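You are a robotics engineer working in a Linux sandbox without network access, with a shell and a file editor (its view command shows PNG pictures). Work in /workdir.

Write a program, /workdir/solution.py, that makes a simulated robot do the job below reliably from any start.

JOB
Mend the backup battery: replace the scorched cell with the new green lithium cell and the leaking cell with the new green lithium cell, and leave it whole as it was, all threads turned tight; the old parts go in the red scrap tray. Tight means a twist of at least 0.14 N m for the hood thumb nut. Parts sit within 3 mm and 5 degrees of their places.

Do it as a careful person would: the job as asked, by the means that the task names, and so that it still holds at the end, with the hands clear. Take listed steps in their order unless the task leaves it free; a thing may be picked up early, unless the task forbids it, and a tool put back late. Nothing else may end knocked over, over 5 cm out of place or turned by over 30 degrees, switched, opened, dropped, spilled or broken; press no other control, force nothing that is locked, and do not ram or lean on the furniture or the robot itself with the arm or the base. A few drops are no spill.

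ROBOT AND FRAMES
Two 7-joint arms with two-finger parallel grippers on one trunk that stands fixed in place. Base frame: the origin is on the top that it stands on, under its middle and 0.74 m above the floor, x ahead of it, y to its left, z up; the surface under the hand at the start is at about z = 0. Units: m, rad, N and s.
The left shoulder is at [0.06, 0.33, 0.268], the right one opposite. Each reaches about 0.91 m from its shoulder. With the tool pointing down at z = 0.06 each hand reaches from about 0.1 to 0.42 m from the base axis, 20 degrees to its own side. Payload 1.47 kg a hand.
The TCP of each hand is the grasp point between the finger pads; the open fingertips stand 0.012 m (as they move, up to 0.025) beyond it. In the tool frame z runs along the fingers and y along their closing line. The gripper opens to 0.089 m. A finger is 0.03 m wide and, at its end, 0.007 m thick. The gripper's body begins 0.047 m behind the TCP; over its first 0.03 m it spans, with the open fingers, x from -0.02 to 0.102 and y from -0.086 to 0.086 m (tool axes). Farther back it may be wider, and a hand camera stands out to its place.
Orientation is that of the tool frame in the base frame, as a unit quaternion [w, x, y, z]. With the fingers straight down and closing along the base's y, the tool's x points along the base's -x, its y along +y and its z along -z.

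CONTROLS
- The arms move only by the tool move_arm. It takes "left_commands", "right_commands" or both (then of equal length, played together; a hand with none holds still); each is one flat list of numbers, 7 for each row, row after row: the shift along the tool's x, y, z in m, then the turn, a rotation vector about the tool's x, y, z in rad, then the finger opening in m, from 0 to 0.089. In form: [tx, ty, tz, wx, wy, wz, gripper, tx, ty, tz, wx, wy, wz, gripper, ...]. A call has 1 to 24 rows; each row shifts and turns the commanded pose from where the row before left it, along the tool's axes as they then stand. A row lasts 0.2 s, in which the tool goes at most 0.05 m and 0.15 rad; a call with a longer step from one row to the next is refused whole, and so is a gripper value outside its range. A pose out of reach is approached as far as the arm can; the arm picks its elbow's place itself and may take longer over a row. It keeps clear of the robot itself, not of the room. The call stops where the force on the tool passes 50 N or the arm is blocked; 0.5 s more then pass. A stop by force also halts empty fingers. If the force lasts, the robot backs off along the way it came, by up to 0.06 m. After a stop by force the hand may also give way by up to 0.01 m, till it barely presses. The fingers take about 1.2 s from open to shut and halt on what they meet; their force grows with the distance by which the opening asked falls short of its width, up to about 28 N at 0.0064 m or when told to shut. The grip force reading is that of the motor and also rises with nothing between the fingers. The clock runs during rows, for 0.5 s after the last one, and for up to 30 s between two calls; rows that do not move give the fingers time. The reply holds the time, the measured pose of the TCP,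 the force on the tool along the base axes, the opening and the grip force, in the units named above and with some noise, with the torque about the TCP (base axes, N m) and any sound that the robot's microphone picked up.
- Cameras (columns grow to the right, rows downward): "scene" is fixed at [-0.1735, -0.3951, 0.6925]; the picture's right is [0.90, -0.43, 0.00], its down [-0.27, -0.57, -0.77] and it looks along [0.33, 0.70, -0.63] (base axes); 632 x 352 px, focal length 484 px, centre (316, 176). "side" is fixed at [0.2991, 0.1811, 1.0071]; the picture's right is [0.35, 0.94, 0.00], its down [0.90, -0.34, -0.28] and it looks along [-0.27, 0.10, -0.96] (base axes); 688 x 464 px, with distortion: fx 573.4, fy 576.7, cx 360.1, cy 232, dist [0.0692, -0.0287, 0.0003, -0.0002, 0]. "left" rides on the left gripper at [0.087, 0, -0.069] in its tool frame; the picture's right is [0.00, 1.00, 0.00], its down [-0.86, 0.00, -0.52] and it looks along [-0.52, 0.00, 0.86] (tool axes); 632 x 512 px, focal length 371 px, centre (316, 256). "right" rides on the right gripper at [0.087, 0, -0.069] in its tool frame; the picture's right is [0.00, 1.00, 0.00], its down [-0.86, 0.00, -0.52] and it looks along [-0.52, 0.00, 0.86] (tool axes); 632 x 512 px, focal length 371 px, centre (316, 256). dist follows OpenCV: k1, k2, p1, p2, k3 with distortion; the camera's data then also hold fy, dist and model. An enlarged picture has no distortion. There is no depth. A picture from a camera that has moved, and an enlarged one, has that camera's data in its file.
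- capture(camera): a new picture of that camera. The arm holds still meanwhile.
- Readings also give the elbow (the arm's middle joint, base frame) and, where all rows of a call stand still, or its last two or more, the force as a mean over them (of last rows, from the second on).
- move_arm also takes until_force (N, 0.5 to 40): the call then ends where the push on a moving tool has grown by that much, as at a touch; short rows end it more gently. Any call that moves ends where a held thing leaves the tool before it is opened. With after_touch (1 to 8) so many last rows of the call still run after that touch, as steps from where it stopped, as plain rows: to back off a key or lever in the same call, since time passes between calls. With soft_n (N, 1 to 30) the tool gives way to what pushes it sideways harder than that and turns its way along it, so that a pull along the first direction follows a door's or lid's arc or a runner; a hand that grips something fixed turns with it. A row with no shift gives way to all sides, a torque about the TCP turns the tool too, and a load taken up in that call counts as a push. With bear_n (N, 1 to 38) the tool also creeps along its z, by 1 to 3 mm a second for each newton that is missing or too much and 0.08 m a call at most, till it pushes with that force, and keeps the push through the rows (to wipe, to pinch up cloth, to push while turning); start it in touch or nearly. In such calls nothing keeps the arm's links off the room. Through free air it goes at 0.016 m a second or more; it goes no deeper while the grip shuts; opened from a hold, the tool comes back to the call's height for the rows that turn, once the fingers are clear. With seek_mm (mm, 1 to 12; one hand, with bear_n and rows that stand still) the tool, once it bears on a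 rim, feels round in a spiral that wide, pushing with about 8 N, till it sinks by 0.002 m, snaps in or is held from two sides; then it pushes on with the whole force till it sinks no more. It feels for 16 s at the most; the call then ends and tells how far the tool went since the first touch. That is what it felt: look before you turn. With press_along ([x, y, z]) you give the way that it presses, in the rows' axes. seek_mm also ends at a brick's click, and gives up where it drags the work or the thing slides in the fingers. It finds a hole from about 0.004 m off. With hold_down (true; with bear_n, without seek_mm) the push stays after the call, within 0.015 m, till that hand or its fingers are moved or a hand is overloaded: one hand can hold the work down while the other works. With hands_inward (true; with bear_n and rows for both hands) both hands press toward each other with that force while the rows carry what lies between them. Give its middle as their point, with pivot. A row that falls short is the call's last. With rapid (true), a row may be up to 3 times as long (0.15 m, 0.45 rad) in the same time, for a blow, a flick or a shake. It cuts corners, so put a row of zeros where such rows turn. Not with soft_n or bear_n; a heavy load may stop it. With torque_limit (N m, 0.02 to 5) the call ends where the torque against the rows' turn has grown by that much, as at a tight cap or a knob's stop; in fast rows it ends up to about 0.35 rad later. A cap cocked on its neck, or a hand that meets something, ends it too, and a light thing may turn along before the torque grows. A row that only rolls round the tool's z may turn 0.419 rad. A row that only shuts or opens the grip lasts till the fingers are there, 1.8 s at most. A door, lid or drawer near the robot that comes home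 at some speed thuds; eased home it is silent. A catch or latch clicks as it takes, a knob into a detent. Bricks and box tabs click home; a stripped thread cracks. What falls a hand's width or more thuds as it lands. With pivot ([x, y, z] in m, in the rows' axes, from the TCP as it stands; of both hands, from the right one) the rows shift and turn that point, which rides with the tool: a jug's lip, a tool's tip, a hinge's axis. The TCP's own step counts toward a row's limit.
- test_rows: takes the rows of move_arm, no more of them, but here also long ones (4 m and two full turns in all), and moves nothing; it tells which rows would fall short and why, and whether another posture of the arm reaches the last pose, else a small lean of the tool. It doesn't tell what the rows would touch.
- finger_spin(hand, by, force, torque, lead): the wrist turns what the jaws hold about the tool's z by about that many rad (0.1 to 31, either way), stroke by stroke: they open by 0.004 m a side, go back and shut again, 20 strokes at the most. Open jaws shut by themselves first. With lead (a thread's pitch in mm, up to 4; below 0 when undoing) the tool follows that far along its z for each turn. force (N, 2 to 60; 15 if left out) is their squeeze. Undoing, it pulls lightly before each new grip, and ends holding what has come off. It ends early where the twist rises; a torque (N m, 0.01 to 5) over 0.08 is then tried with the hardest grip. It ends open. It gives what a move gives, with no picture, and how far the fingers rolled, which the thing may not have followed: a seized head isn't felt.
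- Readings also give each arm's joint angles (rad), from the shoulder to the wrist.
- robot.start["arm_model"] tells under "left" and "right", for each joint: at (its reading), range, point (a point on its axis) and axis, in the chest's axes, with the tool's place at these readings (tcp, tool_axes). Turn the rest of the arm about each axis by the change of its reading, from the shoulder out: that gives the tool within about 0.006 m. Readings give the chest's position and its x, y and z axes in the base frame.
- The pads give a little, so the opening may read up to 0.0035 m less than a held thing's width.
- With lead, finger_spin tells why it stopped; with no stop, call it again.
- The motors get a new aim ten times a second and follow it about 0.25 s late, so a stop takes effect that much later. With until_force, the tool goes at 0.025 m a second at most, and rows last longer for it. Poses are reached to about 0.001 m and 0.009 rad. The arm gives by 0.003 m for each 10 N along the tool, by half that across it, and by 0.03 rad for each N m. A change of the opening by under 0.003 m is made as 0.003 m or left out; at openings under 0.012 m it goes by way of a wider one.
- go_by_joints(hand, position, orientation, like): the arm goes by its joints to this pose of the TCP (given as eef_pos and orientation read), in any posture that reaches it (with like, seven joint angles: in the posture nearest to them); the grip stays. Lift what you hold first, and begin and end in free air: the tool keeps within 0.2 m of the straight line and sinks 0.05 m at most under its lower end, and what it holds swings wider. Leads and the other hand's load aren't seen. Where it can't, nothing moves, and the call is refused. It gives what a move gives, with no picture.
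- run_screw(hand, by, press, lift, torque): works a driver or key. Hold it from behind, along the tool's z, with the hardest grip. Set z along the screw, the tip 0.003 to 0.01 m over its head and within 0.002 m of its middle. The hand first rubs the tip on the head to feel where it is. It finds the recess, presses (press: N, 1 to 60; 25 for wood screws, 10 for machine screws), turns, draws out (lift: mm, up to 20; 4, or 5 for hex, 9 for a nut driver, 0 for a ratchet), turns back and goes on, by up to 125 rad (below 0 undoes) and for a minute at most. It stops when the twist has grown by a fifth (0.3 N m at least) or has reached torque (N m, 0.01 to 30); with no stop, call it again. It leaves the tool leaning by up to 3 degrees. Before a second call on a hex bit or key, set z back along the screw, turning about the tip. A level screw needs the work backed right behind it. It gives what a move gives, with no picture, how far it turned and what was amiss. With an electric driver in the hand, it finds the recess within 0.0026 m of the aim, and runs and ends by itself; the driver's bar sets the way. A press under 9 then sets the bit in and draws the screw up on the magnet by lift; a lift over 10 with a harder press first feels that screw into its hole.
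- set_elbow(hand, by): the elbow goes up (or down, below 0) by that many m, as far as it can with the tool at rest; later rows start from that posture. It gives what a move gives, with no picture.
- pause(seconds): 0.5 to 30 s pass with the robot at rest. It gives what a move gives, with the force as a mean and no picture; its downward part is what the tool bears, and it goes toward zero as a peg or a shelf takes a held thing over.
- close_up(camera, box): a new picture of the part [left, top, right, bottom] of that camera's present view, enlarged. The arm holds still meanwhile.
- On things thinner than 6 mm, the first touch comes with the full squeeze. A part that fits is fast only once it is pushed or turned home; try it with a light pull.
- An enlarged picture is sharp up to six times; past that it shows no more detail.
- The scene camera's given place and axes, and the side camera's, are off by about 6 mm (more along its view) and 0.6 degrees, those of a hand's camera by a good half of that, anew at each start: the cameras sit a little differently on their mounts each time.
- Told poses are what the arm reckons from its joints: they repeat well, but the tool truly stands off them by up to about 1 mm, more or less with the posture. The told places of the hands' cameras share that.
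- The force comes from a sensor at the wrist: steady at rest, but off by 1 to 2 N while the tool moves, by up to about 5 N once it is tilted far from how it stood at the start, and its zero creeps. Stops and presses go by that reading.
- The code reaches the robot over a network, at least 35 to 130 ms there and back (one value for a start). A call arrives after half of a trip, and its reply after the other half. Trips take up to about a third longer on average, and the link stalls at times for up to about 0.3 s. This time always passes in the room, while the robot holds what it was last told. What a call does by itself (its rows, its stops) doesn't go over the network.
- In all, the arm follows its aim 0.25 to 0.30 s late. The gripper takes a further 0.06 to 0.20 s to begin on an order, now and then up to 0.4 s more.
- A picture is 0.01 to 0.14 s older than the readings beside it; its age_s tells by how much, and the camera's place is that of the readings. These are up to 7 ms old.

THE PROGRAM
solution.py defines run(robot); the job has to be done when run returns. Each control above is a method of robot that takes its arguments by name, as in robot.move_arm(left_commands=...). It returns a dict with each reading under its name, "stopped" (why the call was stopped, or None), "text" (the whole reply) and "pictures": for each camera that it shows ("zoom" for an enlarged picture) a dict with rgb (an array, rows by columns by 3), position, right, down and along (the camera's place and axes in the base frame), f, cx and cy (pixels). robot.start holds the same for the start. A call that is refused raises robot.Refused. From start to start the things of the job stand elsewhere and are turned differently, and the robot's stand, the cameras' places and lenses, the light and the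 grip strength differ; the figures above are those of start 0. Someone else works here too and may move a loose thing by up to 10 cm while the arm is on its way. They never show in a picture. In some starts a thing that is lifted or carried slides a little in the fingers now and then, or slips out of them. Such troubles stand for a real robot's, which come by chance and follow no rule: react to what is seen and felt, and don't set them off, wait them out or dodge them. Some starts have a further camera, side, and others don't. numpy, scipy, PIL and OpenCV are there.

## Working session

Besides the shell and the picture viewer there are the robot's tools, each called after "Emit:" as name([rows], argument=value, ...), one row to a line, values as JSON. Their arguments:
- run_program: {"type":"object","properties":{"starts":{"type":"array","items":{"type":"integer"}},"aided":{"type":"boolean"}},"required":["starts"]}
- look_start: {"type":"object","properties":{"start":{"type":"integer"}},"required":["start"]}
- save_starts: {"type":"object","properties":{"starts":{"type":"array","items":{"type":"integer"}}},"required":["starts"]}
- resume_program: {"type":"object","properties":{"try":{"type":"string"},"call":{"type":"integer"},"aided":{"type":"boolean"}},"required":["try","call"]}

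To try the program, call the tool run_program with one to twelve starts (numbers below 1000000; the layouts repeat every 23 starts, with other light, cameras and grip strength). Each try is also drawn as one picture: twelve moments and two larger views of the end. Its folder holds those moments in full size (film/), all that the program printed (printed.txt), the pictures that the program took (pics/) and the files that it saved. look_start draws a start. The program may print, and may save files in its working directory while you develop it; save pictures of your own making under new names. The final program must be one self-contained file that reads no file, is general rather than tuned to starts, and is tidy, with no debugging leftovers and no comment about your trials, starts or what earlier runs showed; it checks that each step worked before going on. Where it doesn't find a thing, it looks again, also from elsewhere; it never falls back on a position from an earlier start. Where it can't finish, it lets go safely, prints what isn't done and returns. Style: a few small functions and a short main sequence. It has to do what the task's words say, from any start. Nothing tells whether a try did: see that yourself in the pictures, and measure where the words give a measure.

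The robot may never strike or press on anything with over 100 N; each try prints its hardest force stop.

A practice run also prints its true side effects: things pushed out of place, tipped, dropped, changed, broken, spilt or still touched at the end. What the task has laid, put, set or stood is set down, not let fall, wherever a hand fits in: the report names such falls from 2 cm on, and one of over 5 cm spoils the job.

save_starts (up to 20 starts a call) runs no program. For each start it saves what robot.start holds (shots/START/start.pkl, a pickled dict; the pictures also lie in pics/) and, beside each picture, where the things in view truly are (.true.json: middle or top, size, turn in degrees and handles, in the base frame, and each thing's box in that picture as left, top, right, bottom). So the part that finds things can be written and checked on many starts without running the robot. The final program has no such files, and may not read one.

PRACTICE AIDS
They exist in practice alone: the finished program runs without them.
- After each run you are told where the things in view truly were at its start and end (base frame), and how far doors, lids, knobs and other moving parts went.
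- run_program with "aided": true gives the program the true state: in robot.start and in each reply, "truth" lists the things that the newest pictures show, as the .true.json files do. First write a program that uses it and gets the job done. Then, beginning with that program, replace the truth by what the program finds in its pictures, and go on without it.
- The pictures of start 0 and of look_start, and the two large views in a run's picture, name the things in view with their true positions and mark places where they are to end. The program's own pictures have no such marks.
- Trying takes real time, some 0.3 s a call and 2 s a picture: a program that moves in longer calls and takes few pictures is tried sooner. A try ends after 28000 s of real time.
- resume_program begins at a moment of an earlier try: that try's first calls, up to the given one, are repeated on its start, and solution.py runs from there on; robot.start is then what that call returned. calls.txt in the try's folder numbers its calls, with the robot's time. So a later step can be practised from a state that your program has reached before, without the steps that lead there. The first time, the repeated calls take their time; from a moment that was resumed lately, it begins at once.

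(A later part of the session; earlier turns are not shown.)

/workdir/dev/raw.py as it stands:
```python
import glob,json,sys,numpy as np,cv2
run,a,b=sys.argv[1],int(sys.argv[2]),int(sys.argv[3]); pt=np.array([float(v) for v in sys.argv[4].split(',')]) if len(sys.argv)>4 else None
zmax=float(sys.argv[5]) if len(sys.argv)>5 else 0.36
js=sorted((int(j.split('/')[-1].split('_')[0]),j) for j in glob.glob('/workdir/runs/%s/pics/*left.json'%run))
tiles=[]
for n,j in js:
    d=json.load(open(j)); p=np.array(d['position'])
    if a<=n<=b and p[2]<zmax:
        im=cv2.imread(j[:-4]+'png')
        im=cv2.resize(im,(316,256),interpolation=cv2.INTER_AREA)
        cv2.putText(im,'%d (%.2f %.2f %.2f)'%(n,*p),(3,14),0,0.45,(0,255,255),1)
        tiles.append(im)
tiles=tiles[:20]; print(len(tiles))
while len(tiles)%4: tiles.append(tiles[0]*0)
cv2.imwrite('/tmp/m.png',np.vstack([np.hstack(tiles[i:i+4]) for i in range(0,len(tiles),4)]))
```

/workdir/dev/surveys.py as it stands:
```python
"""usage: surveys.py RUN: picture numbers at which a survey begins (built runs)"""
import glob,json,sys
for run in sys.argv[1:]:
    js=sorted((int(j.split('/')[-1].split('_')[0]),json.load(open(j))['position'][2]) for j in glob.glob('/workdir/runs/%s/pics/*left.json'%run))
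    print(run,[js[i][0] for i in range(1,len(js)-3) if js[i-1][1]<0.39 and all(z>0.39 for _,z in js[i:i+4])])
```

View /tmp/m.png

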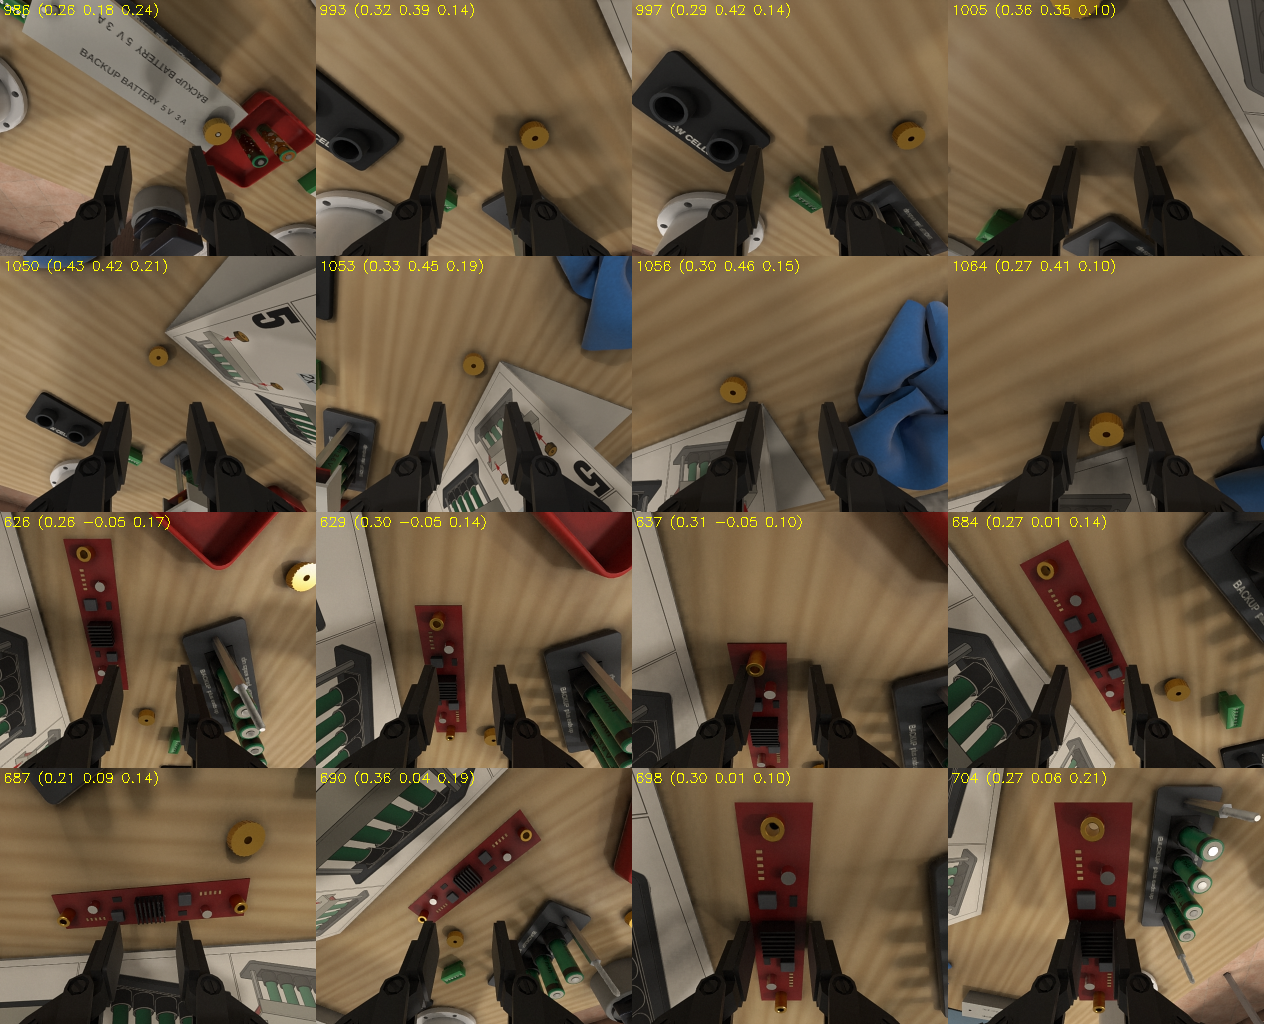

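Emit:
run_program(starts=[185,164,165,166,167,168,169,171,173,174,200,206])

```text
start 185: the program ran to its end; ended at 1180 s after 1222 calls; force stops 0; side effects: none; picture: runs/077_start185/film.png
truly, at the start (base frame, m): backup battery base middle [0.28, 0.077, 0.054], turned -66.0 degrees; green lithium cell middle [0.261, 0.118, 0.043], turned -66.0 degrees; green lithium cell middle [0.235, 0.388, 0.033], turned -23.0 degrees; green lithium cell middle [0.286, 0.064, 0.043], turned -66.0 degrees; green lithium cell middle [0.182, 0.297, 0.039], turned -64.0 degrees; red contact board middle [0.28, 0.077, 0.083], turned -66.0 degrees; grey battery hood middle [0.28, 0.077, 0.082], turned -66.0 degrees; hood thumb nut middle [0.249, 0.145, 0.1], turned -66.0 degrees; hood thumb nut middle [0.31, 0.01, 0.1], turned -66.0 degrees; scorched cell middle [0.274, 0.091, 0.043], turned -66.0 degrees; leaking cell middle [0.298, 0.036, 0.043], turned -66.0 degrees; red scrap tray top [0.264, -0.127, 0.004], turned 97.0 degrees; battery leaflet middle [0.493, 0.104, 0.133], turned -89.0 degrees; blue cloth middle [0.431, 0.425, 0.022], its own corners [[0.35, 0.464, 0.009], [0.375, 0.434, 0.001], [0.477, 0.326, 0.001], [0.423, 0.507, 0.006]], 21% lying open; new cell holder middle [0.171, 0.319, 0.01], turned -64.0 degrees; six pole terminal middle [0.188, 0.202, 0.011], turned -92.0 degrees
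truly, at the end (base frame, m): backup battery base middle [0.28, 0.079, 0.054], turned -67.0 degrees; green lithium cell middle [0.262, 0.12, 0.043], turned -67.0 degrees; green lithium cell middle [0.274, 0.092, 0.043], turned -101.0 degrees; green lithium cell middle [0.285, 0.065, 0.043], turned -67.0 degrees; green lithium cell middle [0.297, 0.037, 0.043], turned -134.0 degrees; red contact board middle [0.28, 0.079, 0.083], turned -67.0 degrees; grey battery hood middle [0.28, 0.078, 0.082], turned -68.0 degrees; hood thumb nut middle [0.251, 0.147, 0.1], turned 82.0 degrees; hood thumb nut middle [0.308, 0.01, 0.1], turned 106.0 degrees; scorched cell middle [0.262, -0.107, 0.037], turned -90.0 degrees; leaking cell middle [0.289, -0.124, 0.037], turned -30.0 degrees; red scrap tray top [0.265, -0.127, 0.004], turned 97.0 degrees; six pole terminal middle [0.188, 0.202, 0.011], turned -92.0 degrees; folded teal t-shirt middle [0.293, -0.511, 0.031], turned -89.0 degrees; folded teal t-shirt middle [0.301, -0.506, 0.01], turned -91.0 degrees; new cell holder middle [0.171, 0.319, 0.01], turned -64.0 degrees
The battery is mended.

start 164: the program ran to its end; ended at 1268 s after 1060 calls; force stops 0; side effects: none; picture: runs/077_start164/film.png
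truly, at the start (base frame, m): backup battery base middle [0.317, 0.258, 0.054], turned -94.0 degrees; green lithium cell middle [0.321, 0.303, 0.043], turned -94.0 degrees; green lithium cell middle [0.186, 0.469, 0.039], turned -100.0 degrees; green lithium cell middle [0.316, 0.243, 0.043], turned -94.0 degrees; green lithium cell middle [0.234, 0.374, 0.033], turned -132.0 degrees; red contact board middle [0.317, 0.258, 0.083], turned -94.0 degrees; grey battery hood middle [0.317, 0.258, 0.082], turned -94.0 degrees; hood thumb nut middle [0.323, 0.332, 0.1], turned -94.0 degrees; hood thumb nut middle [0.312, 0.184, 0.1], turned -94.0 degrees; scorched cell middle [0.319, 0.273, 0.043], turned -94.0 degrees; leaking cell middle [0.314, 0.213, 0.043], turned -94.0 degrees; red scrap tray top [0.247, 0.013, 0.004], turned 128.0 degrees; battery leaflet middle [0.48, 0.21, 0.133], turned -89.0 degrees; new cell holder middle [0.181, 0.445, 0.01], turned -100.0 degrees; blue cloth middle [0.43, 0.525, 0.022], its own corners [[0.35, 0.564, 0.009], [0.375, 0.535, 0.001], [0.477, 0.426, 0.001], [0.423, 0.607, 0.006]], 21% lying open; six pole terminal middle [0.188, 0.302, 0.011], turned -92.0 degrees
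truly, at the end (base frame, m): backup battery base middle [0.319, 0.26, 0.054], turned -93.0 degrees; green lithium cell middle [0.321, 0.305, 0.043], turned -93.0 degrees; green lithium cell middle [0.316, 0.215, 0.043], turned 116.0 degrees; green lithium cell middle [0.318, 0.245, 0.043], turned -93.0 degrees; green lithium cell middle [0.32, 0.275, 0.043], turned 125.0 degrees; red contact board middle [0.32, 0.261, 0.083], turned -93.0 degrees; grey battery hood middle [0.32, 0.26, 0.082], turned -93.0 degrees; hood thumb nut middle [0.323, 0.334, 0.1], turned 21.0 degrees; hood thumb nut middle [0.315, 0.186, 0.1], turned 38.0 degrees; scorched cell middle [0.235, 0.03, 0.037], turned -90.0 degrees; red scrap tray top [0.247, 0.013, 0.004], turned 128.0 degrees; battery leaflet middle [0.48, 0.21, 0.133], turned -89.0 degrees; folded teal t-shirt middle [0.293, -0.411, 0.031], turned -89.0 degrees; folded teal t-shirt middle [0.301, -0.406, 0.01], turned -91.0 degrees; blue cloth middle [0.43, 0.525, 0.022], its own corners [[0.35, 0.564, 0.009], [0.375, 0.535, 0.001], [0.477, 0.426, 0.001], [0.423, 0.607, 0.006]], 21% lying open; six pole terminal middle [0.188, 0.302, 0.011], turned -92.0 degrees
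The battery is mended.

start 165: the program ran to its end; ended at 1674 s after 1443 calls; force stops 0; side effects: none; picture: runs/077_start165/film.png
truly, at the start (base frame, m): backup battery base middle [0.302, 0.164, 0.054], turned -113.0 degrees; green lithium cell middle [0.319, 0.206, 0.043], turned -113.0 degrees; green lithium cell middle [0.179, 0.318, 0.039], turned -107.0 degrees; green lithium cell middle [0.296, 0.15, 0.043], turned -113.0 degrees; green lithium cell middle [0.235, 0.285, 0.033], turned -89.0 degrees; red contact board middle [0.302, 0.164, 0.083], turned -113.0 degrees; grey battery hood middle [0.302, 0.164, 0.082], turned -113.0 degrees; hood thumb nut middle [0.33, 0.232, 0.1], turned -113.0 degrees; hood thumb nut middle [0.273, 0.096, 0.1], turned -113.0 degrees; scorched cell middle [0.308, 0.178, 0.043], turned -113.0 degrees; leaking cell middle [0.284, 0.122, 0.043], turned -113.0 degrees; blue cloth middle [0.43, 0.425, 0.022], its own corners [[0.35, 0.465, 0.009], [0.375, 0.435, 0.001], [0.477, 0.326, 0.001], [0.423, 0.507, 0.006]], 21% lying open; battery leaflet middle [0.504, 0.09, 0.133], turned -88.0 degrees; red scrap tray middle [0.217, -0.063, 0.014], turned -168.0 degrees; six pole terminal middle [0.188, 0.202, 0.011], turned -92.0 degrees; new cell holder middle [0.172, 0.295, 0.01], turned -107.0 degrees
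truly, at the end (base frame, m): backup battery base middle [0.304, 0.164, 0.054], turned -117.0 degrees; green lithium cell middle [0.324, 0.204, 0.043], turned -117.0 degrees; green lithium cell middle [0.283, 0.124, 0.043], turned 139.0 degrees; green lithium cell middle [0.297, 0.151, 0.043], turned -117.0 degrees; green lithium cell middle [0.311, 0.177, 0.043], turned 166.0 degrees; red contact board middle [0.304, 0.164, 0.083], turned -117.0 degrees; grey battery hood middle [0.304, 0.164, 0.082], turned -118.0 degrees; hood thumb nut middle [0.338, 0.23, 0.1], turned 140.0 degrees; hood thumb nut middle [0.269, 0.098, 0.1], turned -17.0 degrees; scorched cell middle [0.213, -0.038, 0.037], turned -79.0 degrees; leaking cell middle [0.236, -0.059, 0.037], turned -47.0 degrees; red scrap tray top [0.217, -0.063, 0.004], turned 12.0 degrees; red scrap tray middle [0.217, -0.063, 0.014], turned -168.0 degrees; folded teal t-shirt middle [0.293, -0.511, 0.031], turned -89.0 degrees; folded teal t-shirt middle [0.302, -0.506, 0.01], turned -91.0 degrees; relay box middle [0.228, -0.298, 0.013], turned -90.0 degrees
mount new cell: the new cell has slid in the fingers
mount board: the board is not between the fingers
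mount nut: the nut has slid in the fingers
The battery is mended.

start 166: the program ran to its end; ended at 1313 s after 1103 calls; force stops 0; side effects: none; picture: runs/077_start166/film.png
truly, at the start (base frame, m): backup battery base middle [0.145, 0.067, 0.054], turned -86.0 degrees; green lithium cell middle [0.142, 0.112, 0.043], turned -86.0 degrees; green lithium cell middle [0.271, 0.304, 0.009], turned -97.0 degrees; green lithium cell middle [0.146, 0.052, 0.043], turned -86.0 degrees; green lithium cell middle [0.221, 0.272, 0.033], turned 22.0 degrees; grey battery hood middle [0.145, 0.067, 0.082], turned -86.0 degrees; hood thumb nut middle [0.14, 0.141, 0.1], turned -86.0 degrees; hood thumb nut middle [0.15, -0.006, 0.1], turned -86.0 degrees; scorched cell middle [0.144, 0.082, 0.043], turned -86.0 degrees; leaking cell middle [0.148, 0.022, 0.043], turned -86.0 degrees; red scrap tray top [0.16, -0.132, 0.004], turned 101.0 degrees; battery leaflet middle [0.415, 0.077, 0.133], turned -99.0 degrees; blue cloth middle [0.431, 0.425, 0.022], its own corners [[0.35, 0.464, 0.009], [0.375, 0.434, 0.001], [0.477, 0.326, 0.001], [0.423, 0.507, 0.006]], 21% lying open; new cell holder middle [0.198, 0.361, 0.01], turned -87.0 degrees; teal t-shirt middle [0.479, -0.283, 0.035], its own corners (two of the hem, then the upper outer ends) [[0.56, -0.288, 0.002], [0.484, -0.306, 0.001], [0.463, -0.185, 0.001], [0.54, -0.356, 0.003]], the middle of its top edge [0.387, -0.231, 0.002], 17% lying open; six pole terminal middle [0.188, 0.202, 0.011], turned -92.0 degrees
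truly, at the end (base frame, m): backup battery base middle [0.141, 0.074, 0.054], turned -86.0 degrees; green lithium cell middle [0.138, 0.118, 0.043], turned -86.0 degrees; green lithium cell middle [0.144, 0.029, 0.043], turned 154.0 degrees; green lithium cell middle [0.142, 0.059, 0.043], turned -86.0 degrees; green lithium cell middle [0.14, 0.089, 0.043], turned -43.0 degrees; red contact board middle [0.141, 0.074, 0.083], turned -86.0 degrees; grey battery hood middle [0.141, 0.074, 0.082], turned -86.0 degrees; hood thumb nut middle [0.136, 0.148, 0.1], turned 72.0 degrees; hood thumb nut middle [0.146, 0.0, 0.1], turned 9.0 degrees; scorched cell middle [0.156, -0.113, 0.037], turned -90.0 degrees; leaking cell middle [0.163, -0.149, 0.037], turned -90.0 degrees; red scrap tray top [0.16, -0.132, 0.004], turned 101.0 degrees; folded teal t-shirt middle [0.293, -0.511, 0.031], turned -89.0 degrees; red scrap tray middle [0.16, -0.132, 0.014], turned -79.0 degrees; folded teal t-shirt middle [0.301, -0.506, 0.01], turned -91.0 degrees; battery leaflet middle [0.415, 0.077, 0.133], turned -99.0 degrees
take off nut: the nut has left the fingers
The battery is mended.

start 167: the program ran to its end; ended at 1339 s after 1013 calls; force stops 0; side effects: none; picture: runs/077_start167/film.png
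truly, at the start (base frame, m): backup battery base middle [0.259, 0.248, 0.054], turned -92.0 degrees; green lithium cell middle [0.261, 0.293, 0.043], turned -92.0 degrees; green lithium cell middle [0.119, 0.514, 0.009], turned 68.0 degrees; green lithium cell middle [0.259, 0.233, 0.043], turned -92.0 degrees; green lithium cell middle [0.227, 0.385, 0.033], turned -119.0 degrees; red contact board middle [0.259, 0.248, 0.083], turned -92.0 degrees; grey battery hood middle [0.259, 0.248, 0.082], turned -92.0 degrees; hood thumb nut middle [0.262, 0.322, 0.1], turned -92.0 degrees; hood thumb nut middle [0.257, 0.174, 0.1], turned -92.0 degrees; scorched cell middle [0.26, 0.263, 0.043], turned -92.0 degrees; red scrap tray top [0.25, 0.061, 0.004], turned -102.0 degrees; battery leaflet middle [0.482, 0.2, 0.133], turned -96.0 degrees; blue cloth middle [0.43, 0.525, 0.022], its own corners [[0.35, 0.565, 0.009], [0.375, 0.535, 0.001], [0.477, 0.426, 0.001], [0.423, 0.607, 0.006]], 21% lying open; teal t-shirt middle [0.479, -0.183, 0.035], its own corners (two of the hem, then the upper outer ends) [[0.56, -0.187, 0.002], [0.484, -0.206, 0.001], [0.463, -0.084, 0.001], [0.54, -0.256, 0.003]], the middle of its top edge [0.387, -0.13, 0.002], 17% lying open; red scrap tray middle [0.25, 0.061, 0.014], turned 78.0 degrees; new cell holder middle [0.169, 0.439, 0.01], turned -107.0 degrees
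truly, at the end (base frame, m): backup battery base middle [0.259, 0.248, 0.054], turned -92.0 degrees; green lithium cell middle [0.261, 0.293, 0.043], turned -92.0 degrees; green lithium cell middle [0.26, 0.263, 0.043], turned -48.0 degrees; green lithium cell middle [0.259, 0.233, 0.043], turned -92.0 degrees; green lithium cell middle [0.258, 0.202, 0.043], turned 127.0 degrees; red contact board middle [0.26, 0.247, 0.083], turned -92.0 degrees; grey battery hood middle [0.26, 0.247, 0.082], turned -92.0 degrees; hood thumb nut middle [0.262, 0.322, 0.1], turned 48.0 degrees; hood thumb nut middle [0.256, 0.174, 0.1], turned 53.0 degrees; scorched cell middle [0.226, 0.065, 0.037], turned -90.0 degrees; leaking cell middle [0.247, 0.041, 0.037], turned -59.0 degrees; red scrap tray top [0.25, 0.061, 0.004], turned -102.0 degrees; six pole terminal middle [0.188, 0.302, 0.011], turned -92.0 degrees; folded teal t-shirt middle [0.293, -0.411, 0.031], turned -89.0 degrees; folded teal t-shirt middle [0.301, -0.406, 0.01], turned -91.0 degrees; new cell holder middle [0.169, 0.439, 0.01], turned -107.0 degrees
The battery is mended.

start 168: the program ran to its end; ended at 1393 s after 1077 calls; force stops 0; side effects: none; picture: runs/077_start168/film.png
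truly, at the start (base frame, m): backup battery base middle [0.313, 0.306, 0.054], turned -95.0 degrees; green lithium cell middle [0.317, 0.351, 0.043], turned -95.0 degrees; green lithium cell middle [0.259, 0.429, 0.009], turned 127.0 degrees; green lithium cell middle [0.312, 0.291, 0.043], turned -95.0 degrees; green lithium cell middle [0.139, 0.492, 0.033], turned 23.0 degrees; red contact board middle [0.313, 0.306, 0.083], turned -95.0 degrees; grey battery hood middle [0.313, 0.306, 0.082], turned -95.0 degrees; hood thumb nut middle [0.319, 0.379, 0.1], turned -95.0 degrees; hood thumb nut middle [0.307, 0.232, 0.1], turned -95.0 degrees; scorched cell middle [0.314, 0.321, 0.043], turned -95.0 degrees; leaking cell middle [0.309, 0.261, 0.043], turned -95.0 degrees; battery leaflet middle [0.5, 0.192, 0.133], turned -94.0 degrees; blue cloth middle [0.431, 0.525, 0.022], its own corners [[0.35, 0.564, 0.009], [0.375, 0.534, 0.001], [0.477, 0.426, 0.001], [0.423, 0.607, 0.006]], 21% lying open; red scrap tray middle [0.247, 0.032, 0.014], turned 161.0 degrees; new cell holder middle [0.198, 0.42, 0.01], turned -92.0 degrees; teal t-shirt middle [0.479, -0.183, 0.035], its own corners (two of the hem, then the upper outer ends) [[0.56, -0.188, 0.002], [0.484, -0.206, 0.001], [0.463, -0.085, 0.001], [0.54, -0.256, 0.003]], the middle of its top edge [0.387, -0.131, 0.002], 17% lying open
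truly, at the end (base frame, m): backup battery base middle [0.312, 0.306, 0.054], turned -94.0 degrees; green lithium cell middle [0.315, 0.351, 0.043], turned -94.0 degrees; green lithium cell middle [0.308, 0.261, 0.043], turned -85.0 degrees; green lithium cell middle [0.311, 0.291, 0.043], turned -94.0 degrees; green lithium cell middle [0.313, 0.321, 0.043], turned 41.0 degrees; red contact board middle [0.312, 0.306, 0.083], turned -94.0 degrees; grey battery hood middle [0.312, 0.305, 0.082], turned -94.0 degrees; hood thumb nut middle [0.317, 0.38, 0.1], turned 75.0 degrees; hood thumb nut middle [0.306, 0.232, 0.1], turned 41.0 degrees; scorched cell middle [0.228, 0.04, 0.037], turned 90.0 degrees; leaking cell middle [0.267, 0.025, 0.037], turned -30.0 degrees; red scrap tray top [0.247, 0.032, 0.004], turned -19.0 degrees; folded teal t-shirt middle [0.293, -0.411, 0.031], turned -89.0 degrees; relay box middle [0.228, -0.198, 0.013], turned -90.0 degrees; folded teal t-shirt middle [0.301, -0.406, 0.01], turned -91.0 degrees; red scrap tray middle [0.247, 0.032, 0.014], turned 161.0 degrees
mount board: the board is not between the fingers
The battery is mended.

start 169: the program ran to its end; ended at 1230 s after 1222 calls; force stops 0; side effects: none; picture: runs/077_start169/film.png
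truly, at the start (base frame, m): backup battery base middle [0.286, 0.42, 0.054], turned -79.0 degrees; green lithium cell middle [0.277, 0.464, 0.043], turned -79.0 degrees; green lithium cell middle [0.153, 0.492, 0.033], turned 146.0 degrees; green lithium cell middle [0.289, 0.405, 0.043], turned -79.0 degrees; green lithium cell middle [0.181, 0.372, 0.039], turned -134.0 degrees; red contact board middle [0.286, 0.42, 0.083], turned -79.0 degrees; grey battery hood middle [0.286, 0.42, 0.082], turned -79.0 degrees; hood thumb nut middle [0.272, 0.493, 0.1], turned -79.0 degrees; hood thumb nut middle [0.301, 0.347, 0.1], turned -79.0 degrees; scorched cell middle [0.283, 0.435, 0.043], turned -79.0 degrees; leaking cell middle [0.295, 0.376, 0.043], turned -79.0 degrees; red scrap tray top [0.188, 0.007, 0.004], turned 88.0 degrees; battery leaflet middle [0.474, 0.155, 0.133], turned -85.0 degrees; teal t-shirt middle [0.479, -0.183, 0.035], its own corners (two of the hem, then the upper outer ends) [[0.56, -0.187, 0.002], [0.484, -0.206, 0.001], [0.463, -0.084, 0.001], [0.54, -0.256, 0.003]], the middle of its top edge [0.387, -0.13, 0.002], 17% lying open; blue cloth middle [0.43, 0.525, 0.022], its own corners [[0.35, 0.565, 0.009], [0.375, 0.535, 0.001], [0.477, 0.426, 0.001], [0.423, 0.607, 0.006]], 21% lying open; new cell holder middle [0.181, 0.419, 0.01], turned -89.0 degrees
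truly, at the end (base frame, m): backup battery base middle [0.284, 0.416, 0.054], turned -80.0 degrees; green lithium cell middle [0.277, 0.46, 0.043], turned -80.0 degrees; green lithium cell middle [0.292, 0.372, 0.043], turned 11.0 degrees; green lithium cell middle [0.287, 0.401, 0.043], turned -80.0 degrees; green lithium cell middle [0.281, 0.43, 0.043], turned -7.0 degrees; red contact board middle [0.285, 0.416, 0.083], turned -80.0 degrees; grey battery hood middle [0.285, 0.415, 0.082], turned -80.0 degrees; hood thumb nut middle [0.272, 0.489, 0.1], turned 83.0 degrees; hood thumb nut middle [0.297, 0.343, 0.1], turned 73.0 degrees; scorched cell middle [0.19, 0.026, 0.037], turned 90.0 degrees; leaking cell middle [0.212, 0.005, 0.037], turned -60.0 degrees; red scrap tray top [0.188, 0.007, 0.004], turned 88.0 degrees; folded teal t-shirt middle [0.293, -0.411, 0.031], turned -89.0 degrees; battery leaflet middle [0.474, 0.155, 0.133], turned -85.0 degrees; folded teal t-shirt middle [0.301, -0.406, 0.01], turned -91.0 degrees; six pole terminal middle [0.188, 0.302, 0.011], turned -92.0 degrees
The battery is mended.

start 171: the program ran to its end; ended at 5120 s after 3596 calls; force stops 0; side effects: none; picture: runs/077_start171/film.png
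truly, at the start (base frame, m): backup battery base middle [0.278, 0.198, 0.054], turned -88.0 degrees; green lithium cell middle [0.276, 0.243, 0.043], turned -88.0 degrees; green lithium cell middle [0.233, 0.413, 0.033], turned 15.0 degrees; green lithium cell middle [0.279, 0.183, 0.043], turned -88.0 degrees; green lithium cell middle [0.184, 0.368, 0.033], turned 21.0 degrees; red contact board middle [0.278, 0.198, 0.083], turned -88.0 degrees; grey battery hood middle [0.278, 0.198, 0.082], turned -88.0 degrees; hood thumb nut middle [0.275, 0.272, 0.1], turned -88.0 degrees; hood thumb nut middle [0.281, 0.124, 0.1], turned -88.0 degrees; scorched cell middle [0.277, 0.213, 0.043], turned -88.0 degrees; leaking cell middle [0.28, 0.153, 0.043], turned -88.0 degrees; red scrap tray top [0.197, 0.024, 0.004], turned 101.0 degrees; battery leaflet middle [0.491, 0.161, 0.133], turned -98.0 degrees; blue cloth middle [0.431, 0.525, 0.022], its own corners [[0.35, 0.564, 0.009], [0.375, 0.534, 0.001], [0.477, 0.426, 0.001], [0.423, 0.607, 0.006]], 21% lying open; red scrap tray middle [0.197, 0.024, 0.014], turned -79.0 degrees; teal t-shirt middle [0.479, -0.183, 0.035], its own corners (two of the hem, then the upper outer ends) [[0.56, -0.188, 0.002], [0.484, -0.206, 0.001], [0.463, -0.085, 0.001], [0.54, -0.256, 0.003]], the middle of its top edge [0.387, -0.131, 0.002], 17% lying open
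truly, at the end (base frame, m): backup battery base middle [0.276, 0.198, 0.054], turned -88.0 degrees; green lithium cell middle [0.275, 0.243, 0.043], turned -88.0 degrees; green lithium cell middle [0.278, 0.153, 0.043], turned -95.0 degrees; green lithium cell middle [0.277, 0.183, 0.043], turned -88.0 degrees; green lithium cell middle [0.276, 0.213, 0.043], turned -73.0 degrees; red contact board middle [0.08, 0.051, 0.008], turned -78.0 degrees; grey battery hood middle [0.284, 0.52, 0.012], turned 114.0 degrees; hood thumb nut middle [0.357, 0.364, 0.007], turned 143.0 degrees; hood thumb nut middle [0.164, 0.124, 0.007], turned 73.0 degrees; scorched cell middle [0.193, 0.044, 0.037], turned -91.0 degrees; leaking cell middle [0.22, 0.028, 0.037], turned -30.0 degrees; red scrap tray top [0.197, 0.024, 0.004], turned 101.0 degrees; folded teal t-shirt middle [0.293, -0.411, 0.031], turned -89.0 degrees; new cell holder middle [0.166, 0.469, 0.01], turned -98.0 degrees; folded teal t-shirt middle [0.301, -0.406, 0.01], turned -91.0 degrees; six pole terminal middle [0.188, 0.302, 0.011], turned -92.0 degrees
mount board: the arm stopped: stopped in row 24 (left hand): the force on the tool changed by as much as was asked
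mount board: the board cannot be stood up
mount board: the board cannot be stood up
mount board: the board cannot be stood up
mount board: the board cannot be stood up
mount board: the board cannot be stood up
mount board: the board cannot be stood up
mount board: the board cannot be stood up
Not done: 'mount board' and the steps after it.

start 173: the program ran to its end; ended at 1228 s after 993 calls; force stops 0; side effects: none; picture: runs/077_start173/film.png
truly, at the start (base frame, m): backup battery base middle [0.271, 0.179, 0.054], turned -110.0 degrees; green lithium cell middle [0.287, 0.221, 0.043], turned -110.0 degrees; green lithium cell middle [0.158, 0.46, 0.039], turned 12.0 degrees; green lithium cell middle [0.266, 0.165, 0.043], turned -110.0 degrees; green lithium cell middle [0.237, 0.467, 0.033], turned -37.0 degrees; red contact board middle [0.271, 0.179, 0.083], turned -110.0 degrees; grey battery hood middle [0.271, 0.179, 0.082], turned -110.0 degrees; hood thumb nut middle [0.297, 0.249, 0.1], turned -110.0 degrees; hood thumb nut middle [0.246, 0.11, 0.1], turned -110.0 degrees; scorched cell middle [0.277, 0.193, 0.043], turned -110.0 degrees; leaking cell middle [0.256, 0.137, 0.043], turned -110.0 degrees; red scrap tray top [0.224, -0.002, 0.004], turned 82.0 degrees; blue cloth middle [0.43, 0.525, 0.022], its own corners [[0.35, 0.565, 0.009], [0.375, 0.535, 0.001], [0.477, 0.426, 0.001], [0.423, 0.607, 0.006]], 21% lying open; battery leaflet middle [0.51, 0.18, 0.133], turned -90.0 degrees; new cell holder middle [0.175, 0.425, 0.01], turned -102.0 degrees; six pole terminal middle [0.188, 0.302, 0.011], turned -92.0 degrees
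truly, at the end (base frame, m): backup battery base middle [0.27, 0.18, 0.054], turned -110.0 degrees; green lithium cell middle [0.286, 0.222, 0.043], turned -110.0 degrees; green lithium cell middle [0.254, 0.137, 0.043], turned -148.0 degrees; green lithium cell middle [0.265, 0.166, 0.043], turned -110.0 degrees; green lithium cell middle [0.275, 0.193, 0.043], turned 179.0 degrees; red contact board middle [0.27, 0.18, 0.083], turned -110.0 degrees; grey battery hood middle [0.27, 0.18, 0.082], turned -110.0 degrees; hood thumb nut middle [0.296, 0.249, 0.1], turned 29.0 degrees; hood thumb nut middle [0.244, 0.11, 0.1], turned 22.0 degrees; scorched cell middle [0.227, 0.017, 0.037], turned -90.0 degrees; leaking cell middle [0.246, -0.005, 0.037], turned -67.0 degrees; red scrap tray top [0.224, -0.002, 0.004], turned 82.0 degrees; folded teal t-shirt middle [0.293, -0.411, 0.031], turned -89.0 degrees; six pole terminal middle [0.188, 0.302, 0.011], turned -92.0 degrees; folded teal t-shirt middle [0.301, -0.406, 0.01], turned -91.0 degrees; battery leaflet middle [0.51, 0.18, 0.133], turned -90.0 degrees
take off hood: the hood does not go down
The battery is mended.

start 174: the program ran to its end; ended at 1122 s after 956 calls; force stops 0; side effects: none; picture: runs/077_start174/film.png
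truly, at the start (base frame, m): backup battery base middle [0.272, 0.181, 0.054], turned -53.0 degrees; green lithium cell middle [0.245, 0.217, 0.043], turned -53.0 degrees; green lithium cell middle [0.224, 0.42, 0.033], turned 68.0 degrees; green lithium cell middle [0.281, 0.169, 0.043], turned -53.0 degrees; green lithium cell middle [0.145, 0.495, 0.033], turned 104.0 degrees; red contact board middle [0.272, 0.181, 0.083], turned -53.0 degrees; grey battery hood middle [0.272, 0.181, 0.082], turned -53.0 degrees; hood thumb nut middle [0.227, 0.24, 0.1], turned -53.0 degrees; hood thumb nut middle [0.316, 0.121, 0.1], turned -53.0 degrees; scorched cell middle [0.263, 0.193, 0.043], turned -53.0 degrees; leaking cell middle [0.299, 0.145, 0.043], turned -53.0 degrees; red scrap tray top [0.189, -0.031, 0.004], turned 68.0 degrees; blue cloth middle [0.43, 0.525, 0.022], its own corners [[0.35, 0.565, 0.009], [0.375, 0.535, 0.001], [0.477, 0.426, 0.001], [0.423, 0.607, 0.006]], 21% lying open; battery leaflet middle [0.491, 0.188, 0.133], turned -92.0 degrees; teal t-shirt middle [0.479, -0.183, 0.035], its own corners (two of the hem, then the upper outer ends) [[0.56, -0.187, 0.002], [0.484, -0.206, 0.001], [0.463, -0.084, 0.001], [0.54, -0.256, 0.003]], the middle of its top edge [0.387, -0.13, 0.002], 17% lying open; red scrap tray middle [0.189, -0.031, 0.014], turned -112.0 degrees
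truly, at the end (base frame, m): backup battery base middle [0.271, 0.185, 0.054], turned -53.0 degrees; green lithium cell middle [0.244, 0.221, 0.043], turned -53.0 degrees; green lithium cell middle [0.262, 0.197, 0.043], turned -10.0 degrees; green lithium cell middle [0.28, 0.173, 0.043], turned -53.0 degrees; green lithium cell middle [0.298, 0.149, 0.043], turned -7.0 degrees; red contact board middle [0.271, 0.186, 0.083], turned -53.0 degrees; grey battery hood middle [0.271, 0.185, 0.082], turned -54.0 degrees; hood thumb nut middle [0.227, 0.245, 0.1], turned 107.0 degrees; hood thumb nut middle [0.315, 0.126, 0.1], turned -175.0 degrees; scorched cell middle [0.166, -0.022, 0.037], turned -90.0 degrees; leaking cell middle [0.182, -0.049, 0.037], turned -90.0 degrees; red scrap tray top [0.189, -0.031, 0.004], turned 68.0 degrees; six pole terminal middle [0.188, 0.302, 0.011], turned -92.0 degrees; folded teal t-shirt middle [0.293, -0.411, 0.031], turned -89.0 degrees; folded teal t-shirt middle [0.301, -0.406, 0.01], turned -91.0 degrees; new cell holder middle [0.156, 0.394, 0.01], turned -100.0 degrees
The battery is mended.

start 200: the program ran to its end; ended at 1353 s after 1138 calls; force stops 0; side effects: none; picture: runs/077_start200/film.png
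truly, at the start (base frame, m): backup battery base middle [0.301, 0.161, 0.054], turned -86.0 degrees; green lithium cell middle [0.298, 0.206, 0.043], turned -86.0 degrees; green lithium cell middle [0.171, 0.361, 0.039], turned -110.0 degrees; green lithium cell middle [0.302, 0.146, 0.043], turned -86.0 degrees; green lithium cell middle [0.243, 0.435, 0.009], turned 116.0 degrees; red contact board middle [0.301, 0.161, 0.083], turned -86.0 degrees; grey battery hood middle [0.301, 0.161, 0.082], turned -86.0 degrees; hood thumb nut middle [0.296, 0.235, 0.1], turned -86.0 degrees; hood thumb nut middle [0.305, 0.087, 0.1], turned -86.0 degrees; scorched cell middle [0.3, 0.176, 0.043], turned -86.0 degrees; leaking cell middle [0.304, 0.116, 0.043], turned -86.0 degrees; red scrap tray top [0.161, 0.002, 0.004], turned 7.0 degrees; battery leaflet middle [0.521, 0.102, 0.133], turned -89.0 degrees; blue cloth middle [0.43, 0.475, 0.022], its own corners [[0.35, 0.515, 0.009], [0.375, 0.485, 0.001], [0.477, 0.376, 0.001], [0.423, 0.557, 0.006]], 21% lying open; new cell holder middle [0.181, 0.402, 0.01], turned -64.0 degrees; red scrap tray middle [0.161, 0.002, 0.014], turned -173.0 degrees
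truly, at the end (base frame, m): backup battery base middle [0.3, 0.162, 0.054], turned -86.0 degrees; green lithium cell middle [0.297, 0.207, 0.043], turned -86.0 degrees; green lithium cell middle [0.299, 0.177, 0.043], turned 135.0 degrees; green lithium cell middle [0.301, 0.147, 0.043], turned -86.0 degrees; green lithium cell middle [0.302, 0.117, 0.043], turned -74.0 degrees; red contact board middle [0.3, 0.162, 0.083], turned -86.0 degrees; grey battery hood middle [0.3, 0.162, 0.082], turned -86.0 degrees; hood thumb nut middle [0.295, 0.236, 0.1], turned 42.0 degrees; hood thumb nut middle [0.305, 0.088, 0.1], turned 24.0 degrees; scorched cell middle [0.158, 0.026, 0.037], turned -90.0 degrees; leaking cell middle [0.179, 0.003, 0.037], turned -60.0 degrees; red scrap tray top [0.161, 0.002, 0.004], turned 7.0 degrees; folded teal t-shirt middle [0.293, -0.461, 0.031], turned -89.0 degrees; folded teal t-shirt middle [0.301, -0.456, 0.01], turned -91.0 degrees; relay box middle [0.228, -0.248, 0.013], turned -90.0 degrees; red scrap tray middle [0.161, 0.002, 0.014], turned -173.0 degrees
mount board: the board has left the fingers
The battery is mended.

start 206: the program ran to its end; ended at 1455 s after 1202 calls; force stops 0; side effects: none; picture: runs/077_start206/film.png
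truly, at the start (base frame, m): backup battery base middle [0.278, 0.083, 0.054], turned -82.0 degrees; green lithium cell middle [0.13, 0.259, 0.009], turned -84.0 degrees; green lithium cell middle [0.261, 0.347, 0.009], turned -91.0 degrees; grey battery hood middle [0.278, 0.083, 0.082], turned -82.0 degrees; hood thumb nut middle [0.268, 0.157, 0.1], turned -82.0 degrees; hood thumb nut middle [0.288, 0.01, 0.1], turned -82.0 degrees; red scrap tray top [0.135, -0.054, 0.004], turned -16.0 degrees; battery leaflet middle [0.448, 0.048, 0.133], turned -90.0 degrees; blue cloth middle [0.43, 0.425, 0.022], its own corners [[0.35, 0.465, 0.009], [0.375, 0.435, 0.001], [0.477, 0.326, 0.001], [0.423, 0.507, 0.006]], 21% lying open; teal t-shirt middle [0.479, -0.283, 0.035], its own corners (two of the hem, then the upper outer ends) [[0.56, -0.287, 0.002], [0.484, -0.306, 0.001], [0.463, -0.184, 0.001], [0.54, -0.356, 0.003]], the middle of its top edge [0.387, -0.23, 0.002], 17% lying open; red scrap tray middle [0.135, -0.054, 0.014], turned 164.0 degrees; new cell holder middle [0.198, 0.304, 0.01], turned -91.0 degrees
truly, at the end (base frame, m): backup battery base middle [0.278, 0.081, 0.054], turned -82.0 degrees; green lithium cell middle [0.285, 0.036, 0.043], turned 23.0 degrees; green lithium cell middle [0.277, 0.096, 0.043], turned 40.0 degrees; red contact board middle [0.279, 0.081, 0.083], turned -82.0 degrees; grey battery hood middle [0.278, 0.081, 0.082], turned -82.0 degrees; hood thumb nut middle [0.268, 0.155, 0.1], turned 154.0 degrees; hood thumb nut middle [0.289, 0.008, 0.1], turned 121.0 degrees; scorched cell middle [0.142, -0.03, 0.037], turned -90.0 degrees; leaking cell middle [0.152, -0.058, 0.037], turned -60.0 degrees; red scrap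 tray top [0.135, -0.054, 0.004], turned -16.0 degrees; folded teal t-shirt middle [0.293, -0.511, 0.031], turned -89.0 degrees; battery leaflet middle [0.448, 0.048, 0.133], turned -90.0 degrees; red scrap tray middle [0.135, -0.054, 0.014], turned 164.0 degrees; folded teal t-shirt middle [0.302, -0.506, 0.01], turned -91.0 degrees; relay box middle [0.228, -0.298, 0.013], turned -90.0 degrees; teal t-shirt middle [0.479, -0.283, 0.035], its own corners (two of the hem, then the upper outer ends) [[0.56, -0.287, 0.002], [0.484, -0.306, 0.001], [0.463, -0.184, 0.001], [0.54, -0.356, 0.003]], the middle of its top edge [0.387, -0.23, 0.002], 17% lying open
mount new cell: the new cell has slid in the fingers
The battery is mended.
```

```bash
cd /workdir; python3 dev/surveys.py 077_start171 077_start173
```

```text
077_start171 [883, 1260, 1636, 2020, 2424, 2847, 3266]
077_start173 [12, 384]
```

View /workdir/runs/077_start171/film.png

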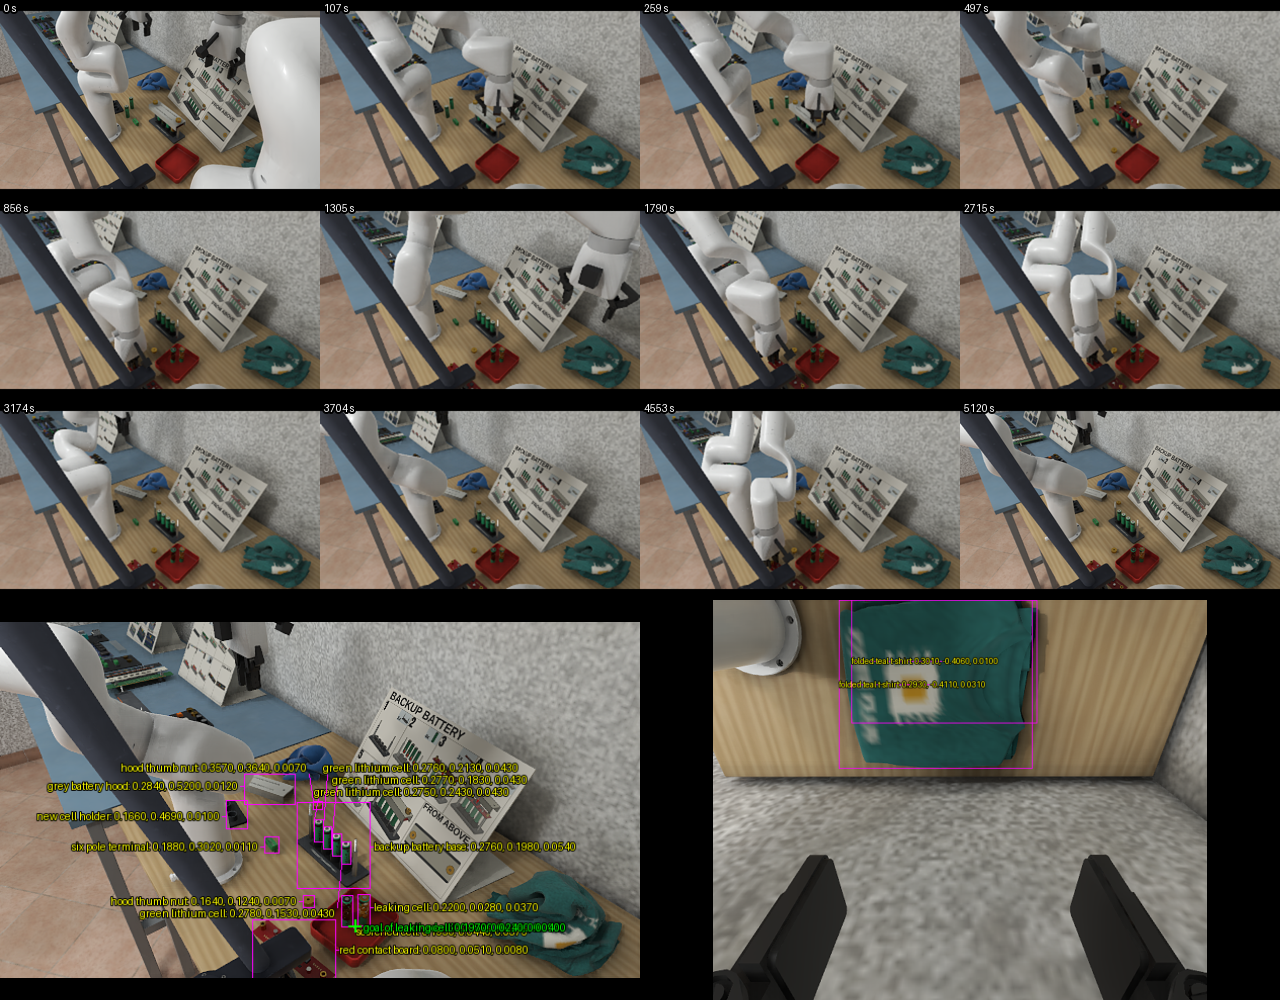

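```bash
cd /workdir && python3 dev/raw.py 077_start171 850 1060
```

```text
20
```

View /tmp/m.png

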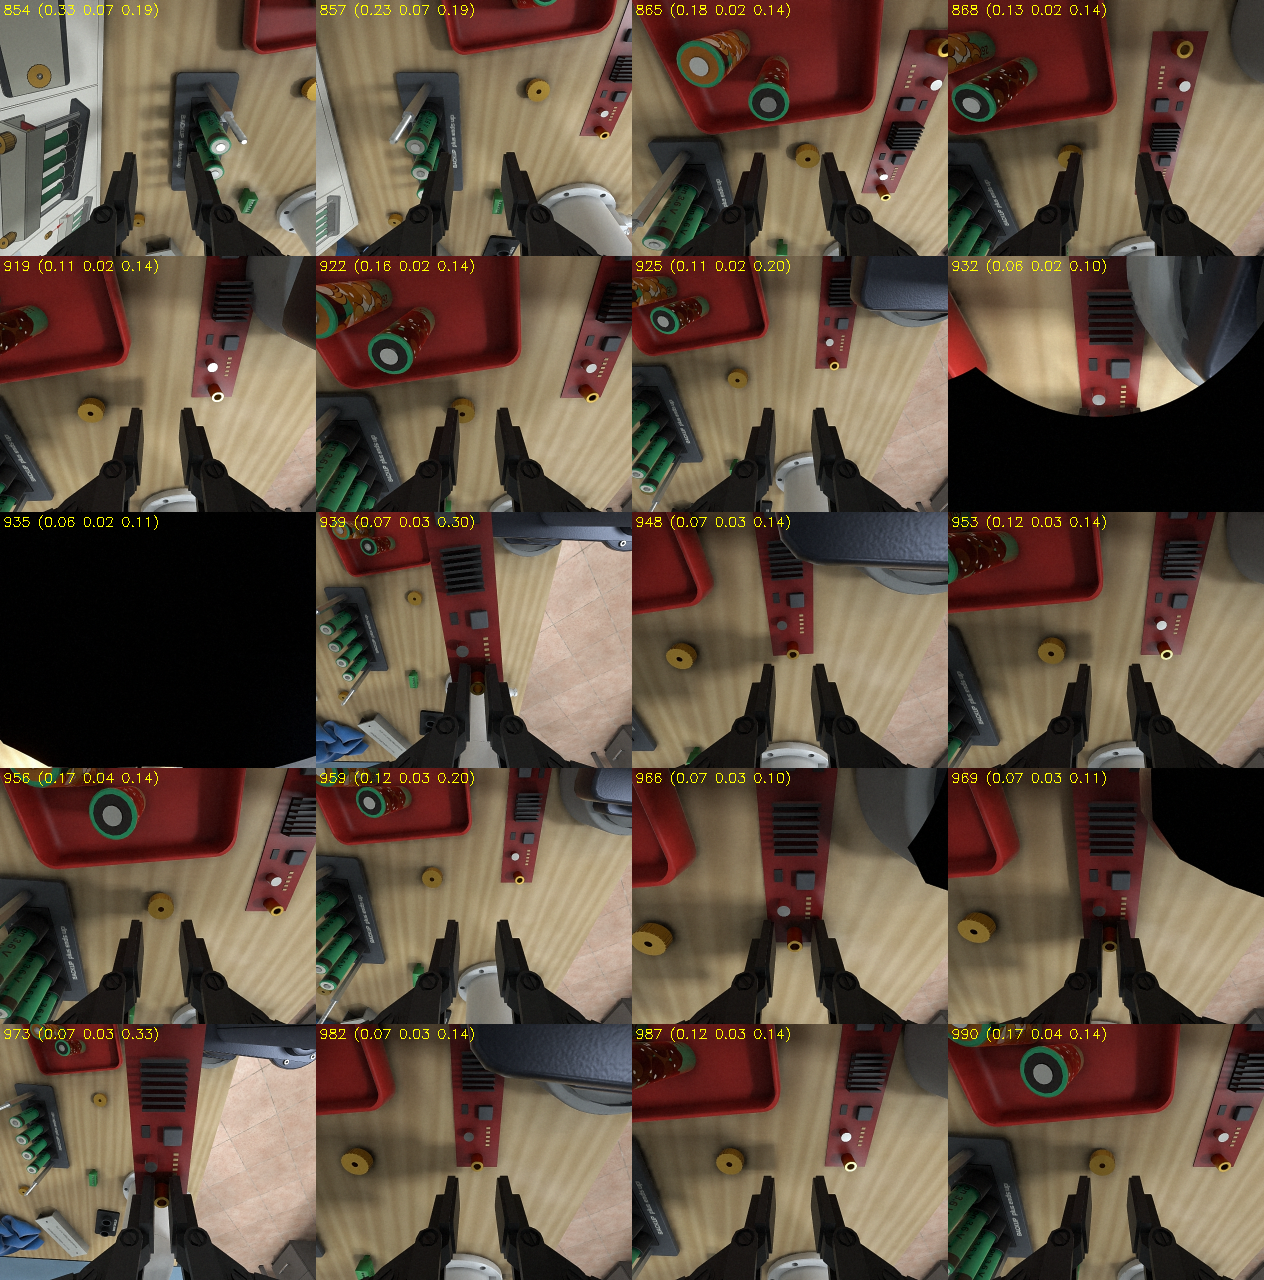

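```bash
cd /workdir && python3 dev/raw.py 077_start173 335 384; grep -n "capture" runs/077_start171/calls.txt | awk '$1+0>795 && $1+0<880 {printf "%s:%s ",$1,$2}'
```

```text
8
796:796:708.5 797:797:708.6 807:807:724.5 810:810:726.5 818:818:731.0 821:821:732.6 835:835:760.0 838:838:763.2 841:841:766.4 845:845:770.0 848:848:772.8 851:851:775.4 854:854:777.9 857:857:781.5 860:860:784.7 864:864:788.8 870:870:818.3 873:873:819.9 876:876:821.9 
```

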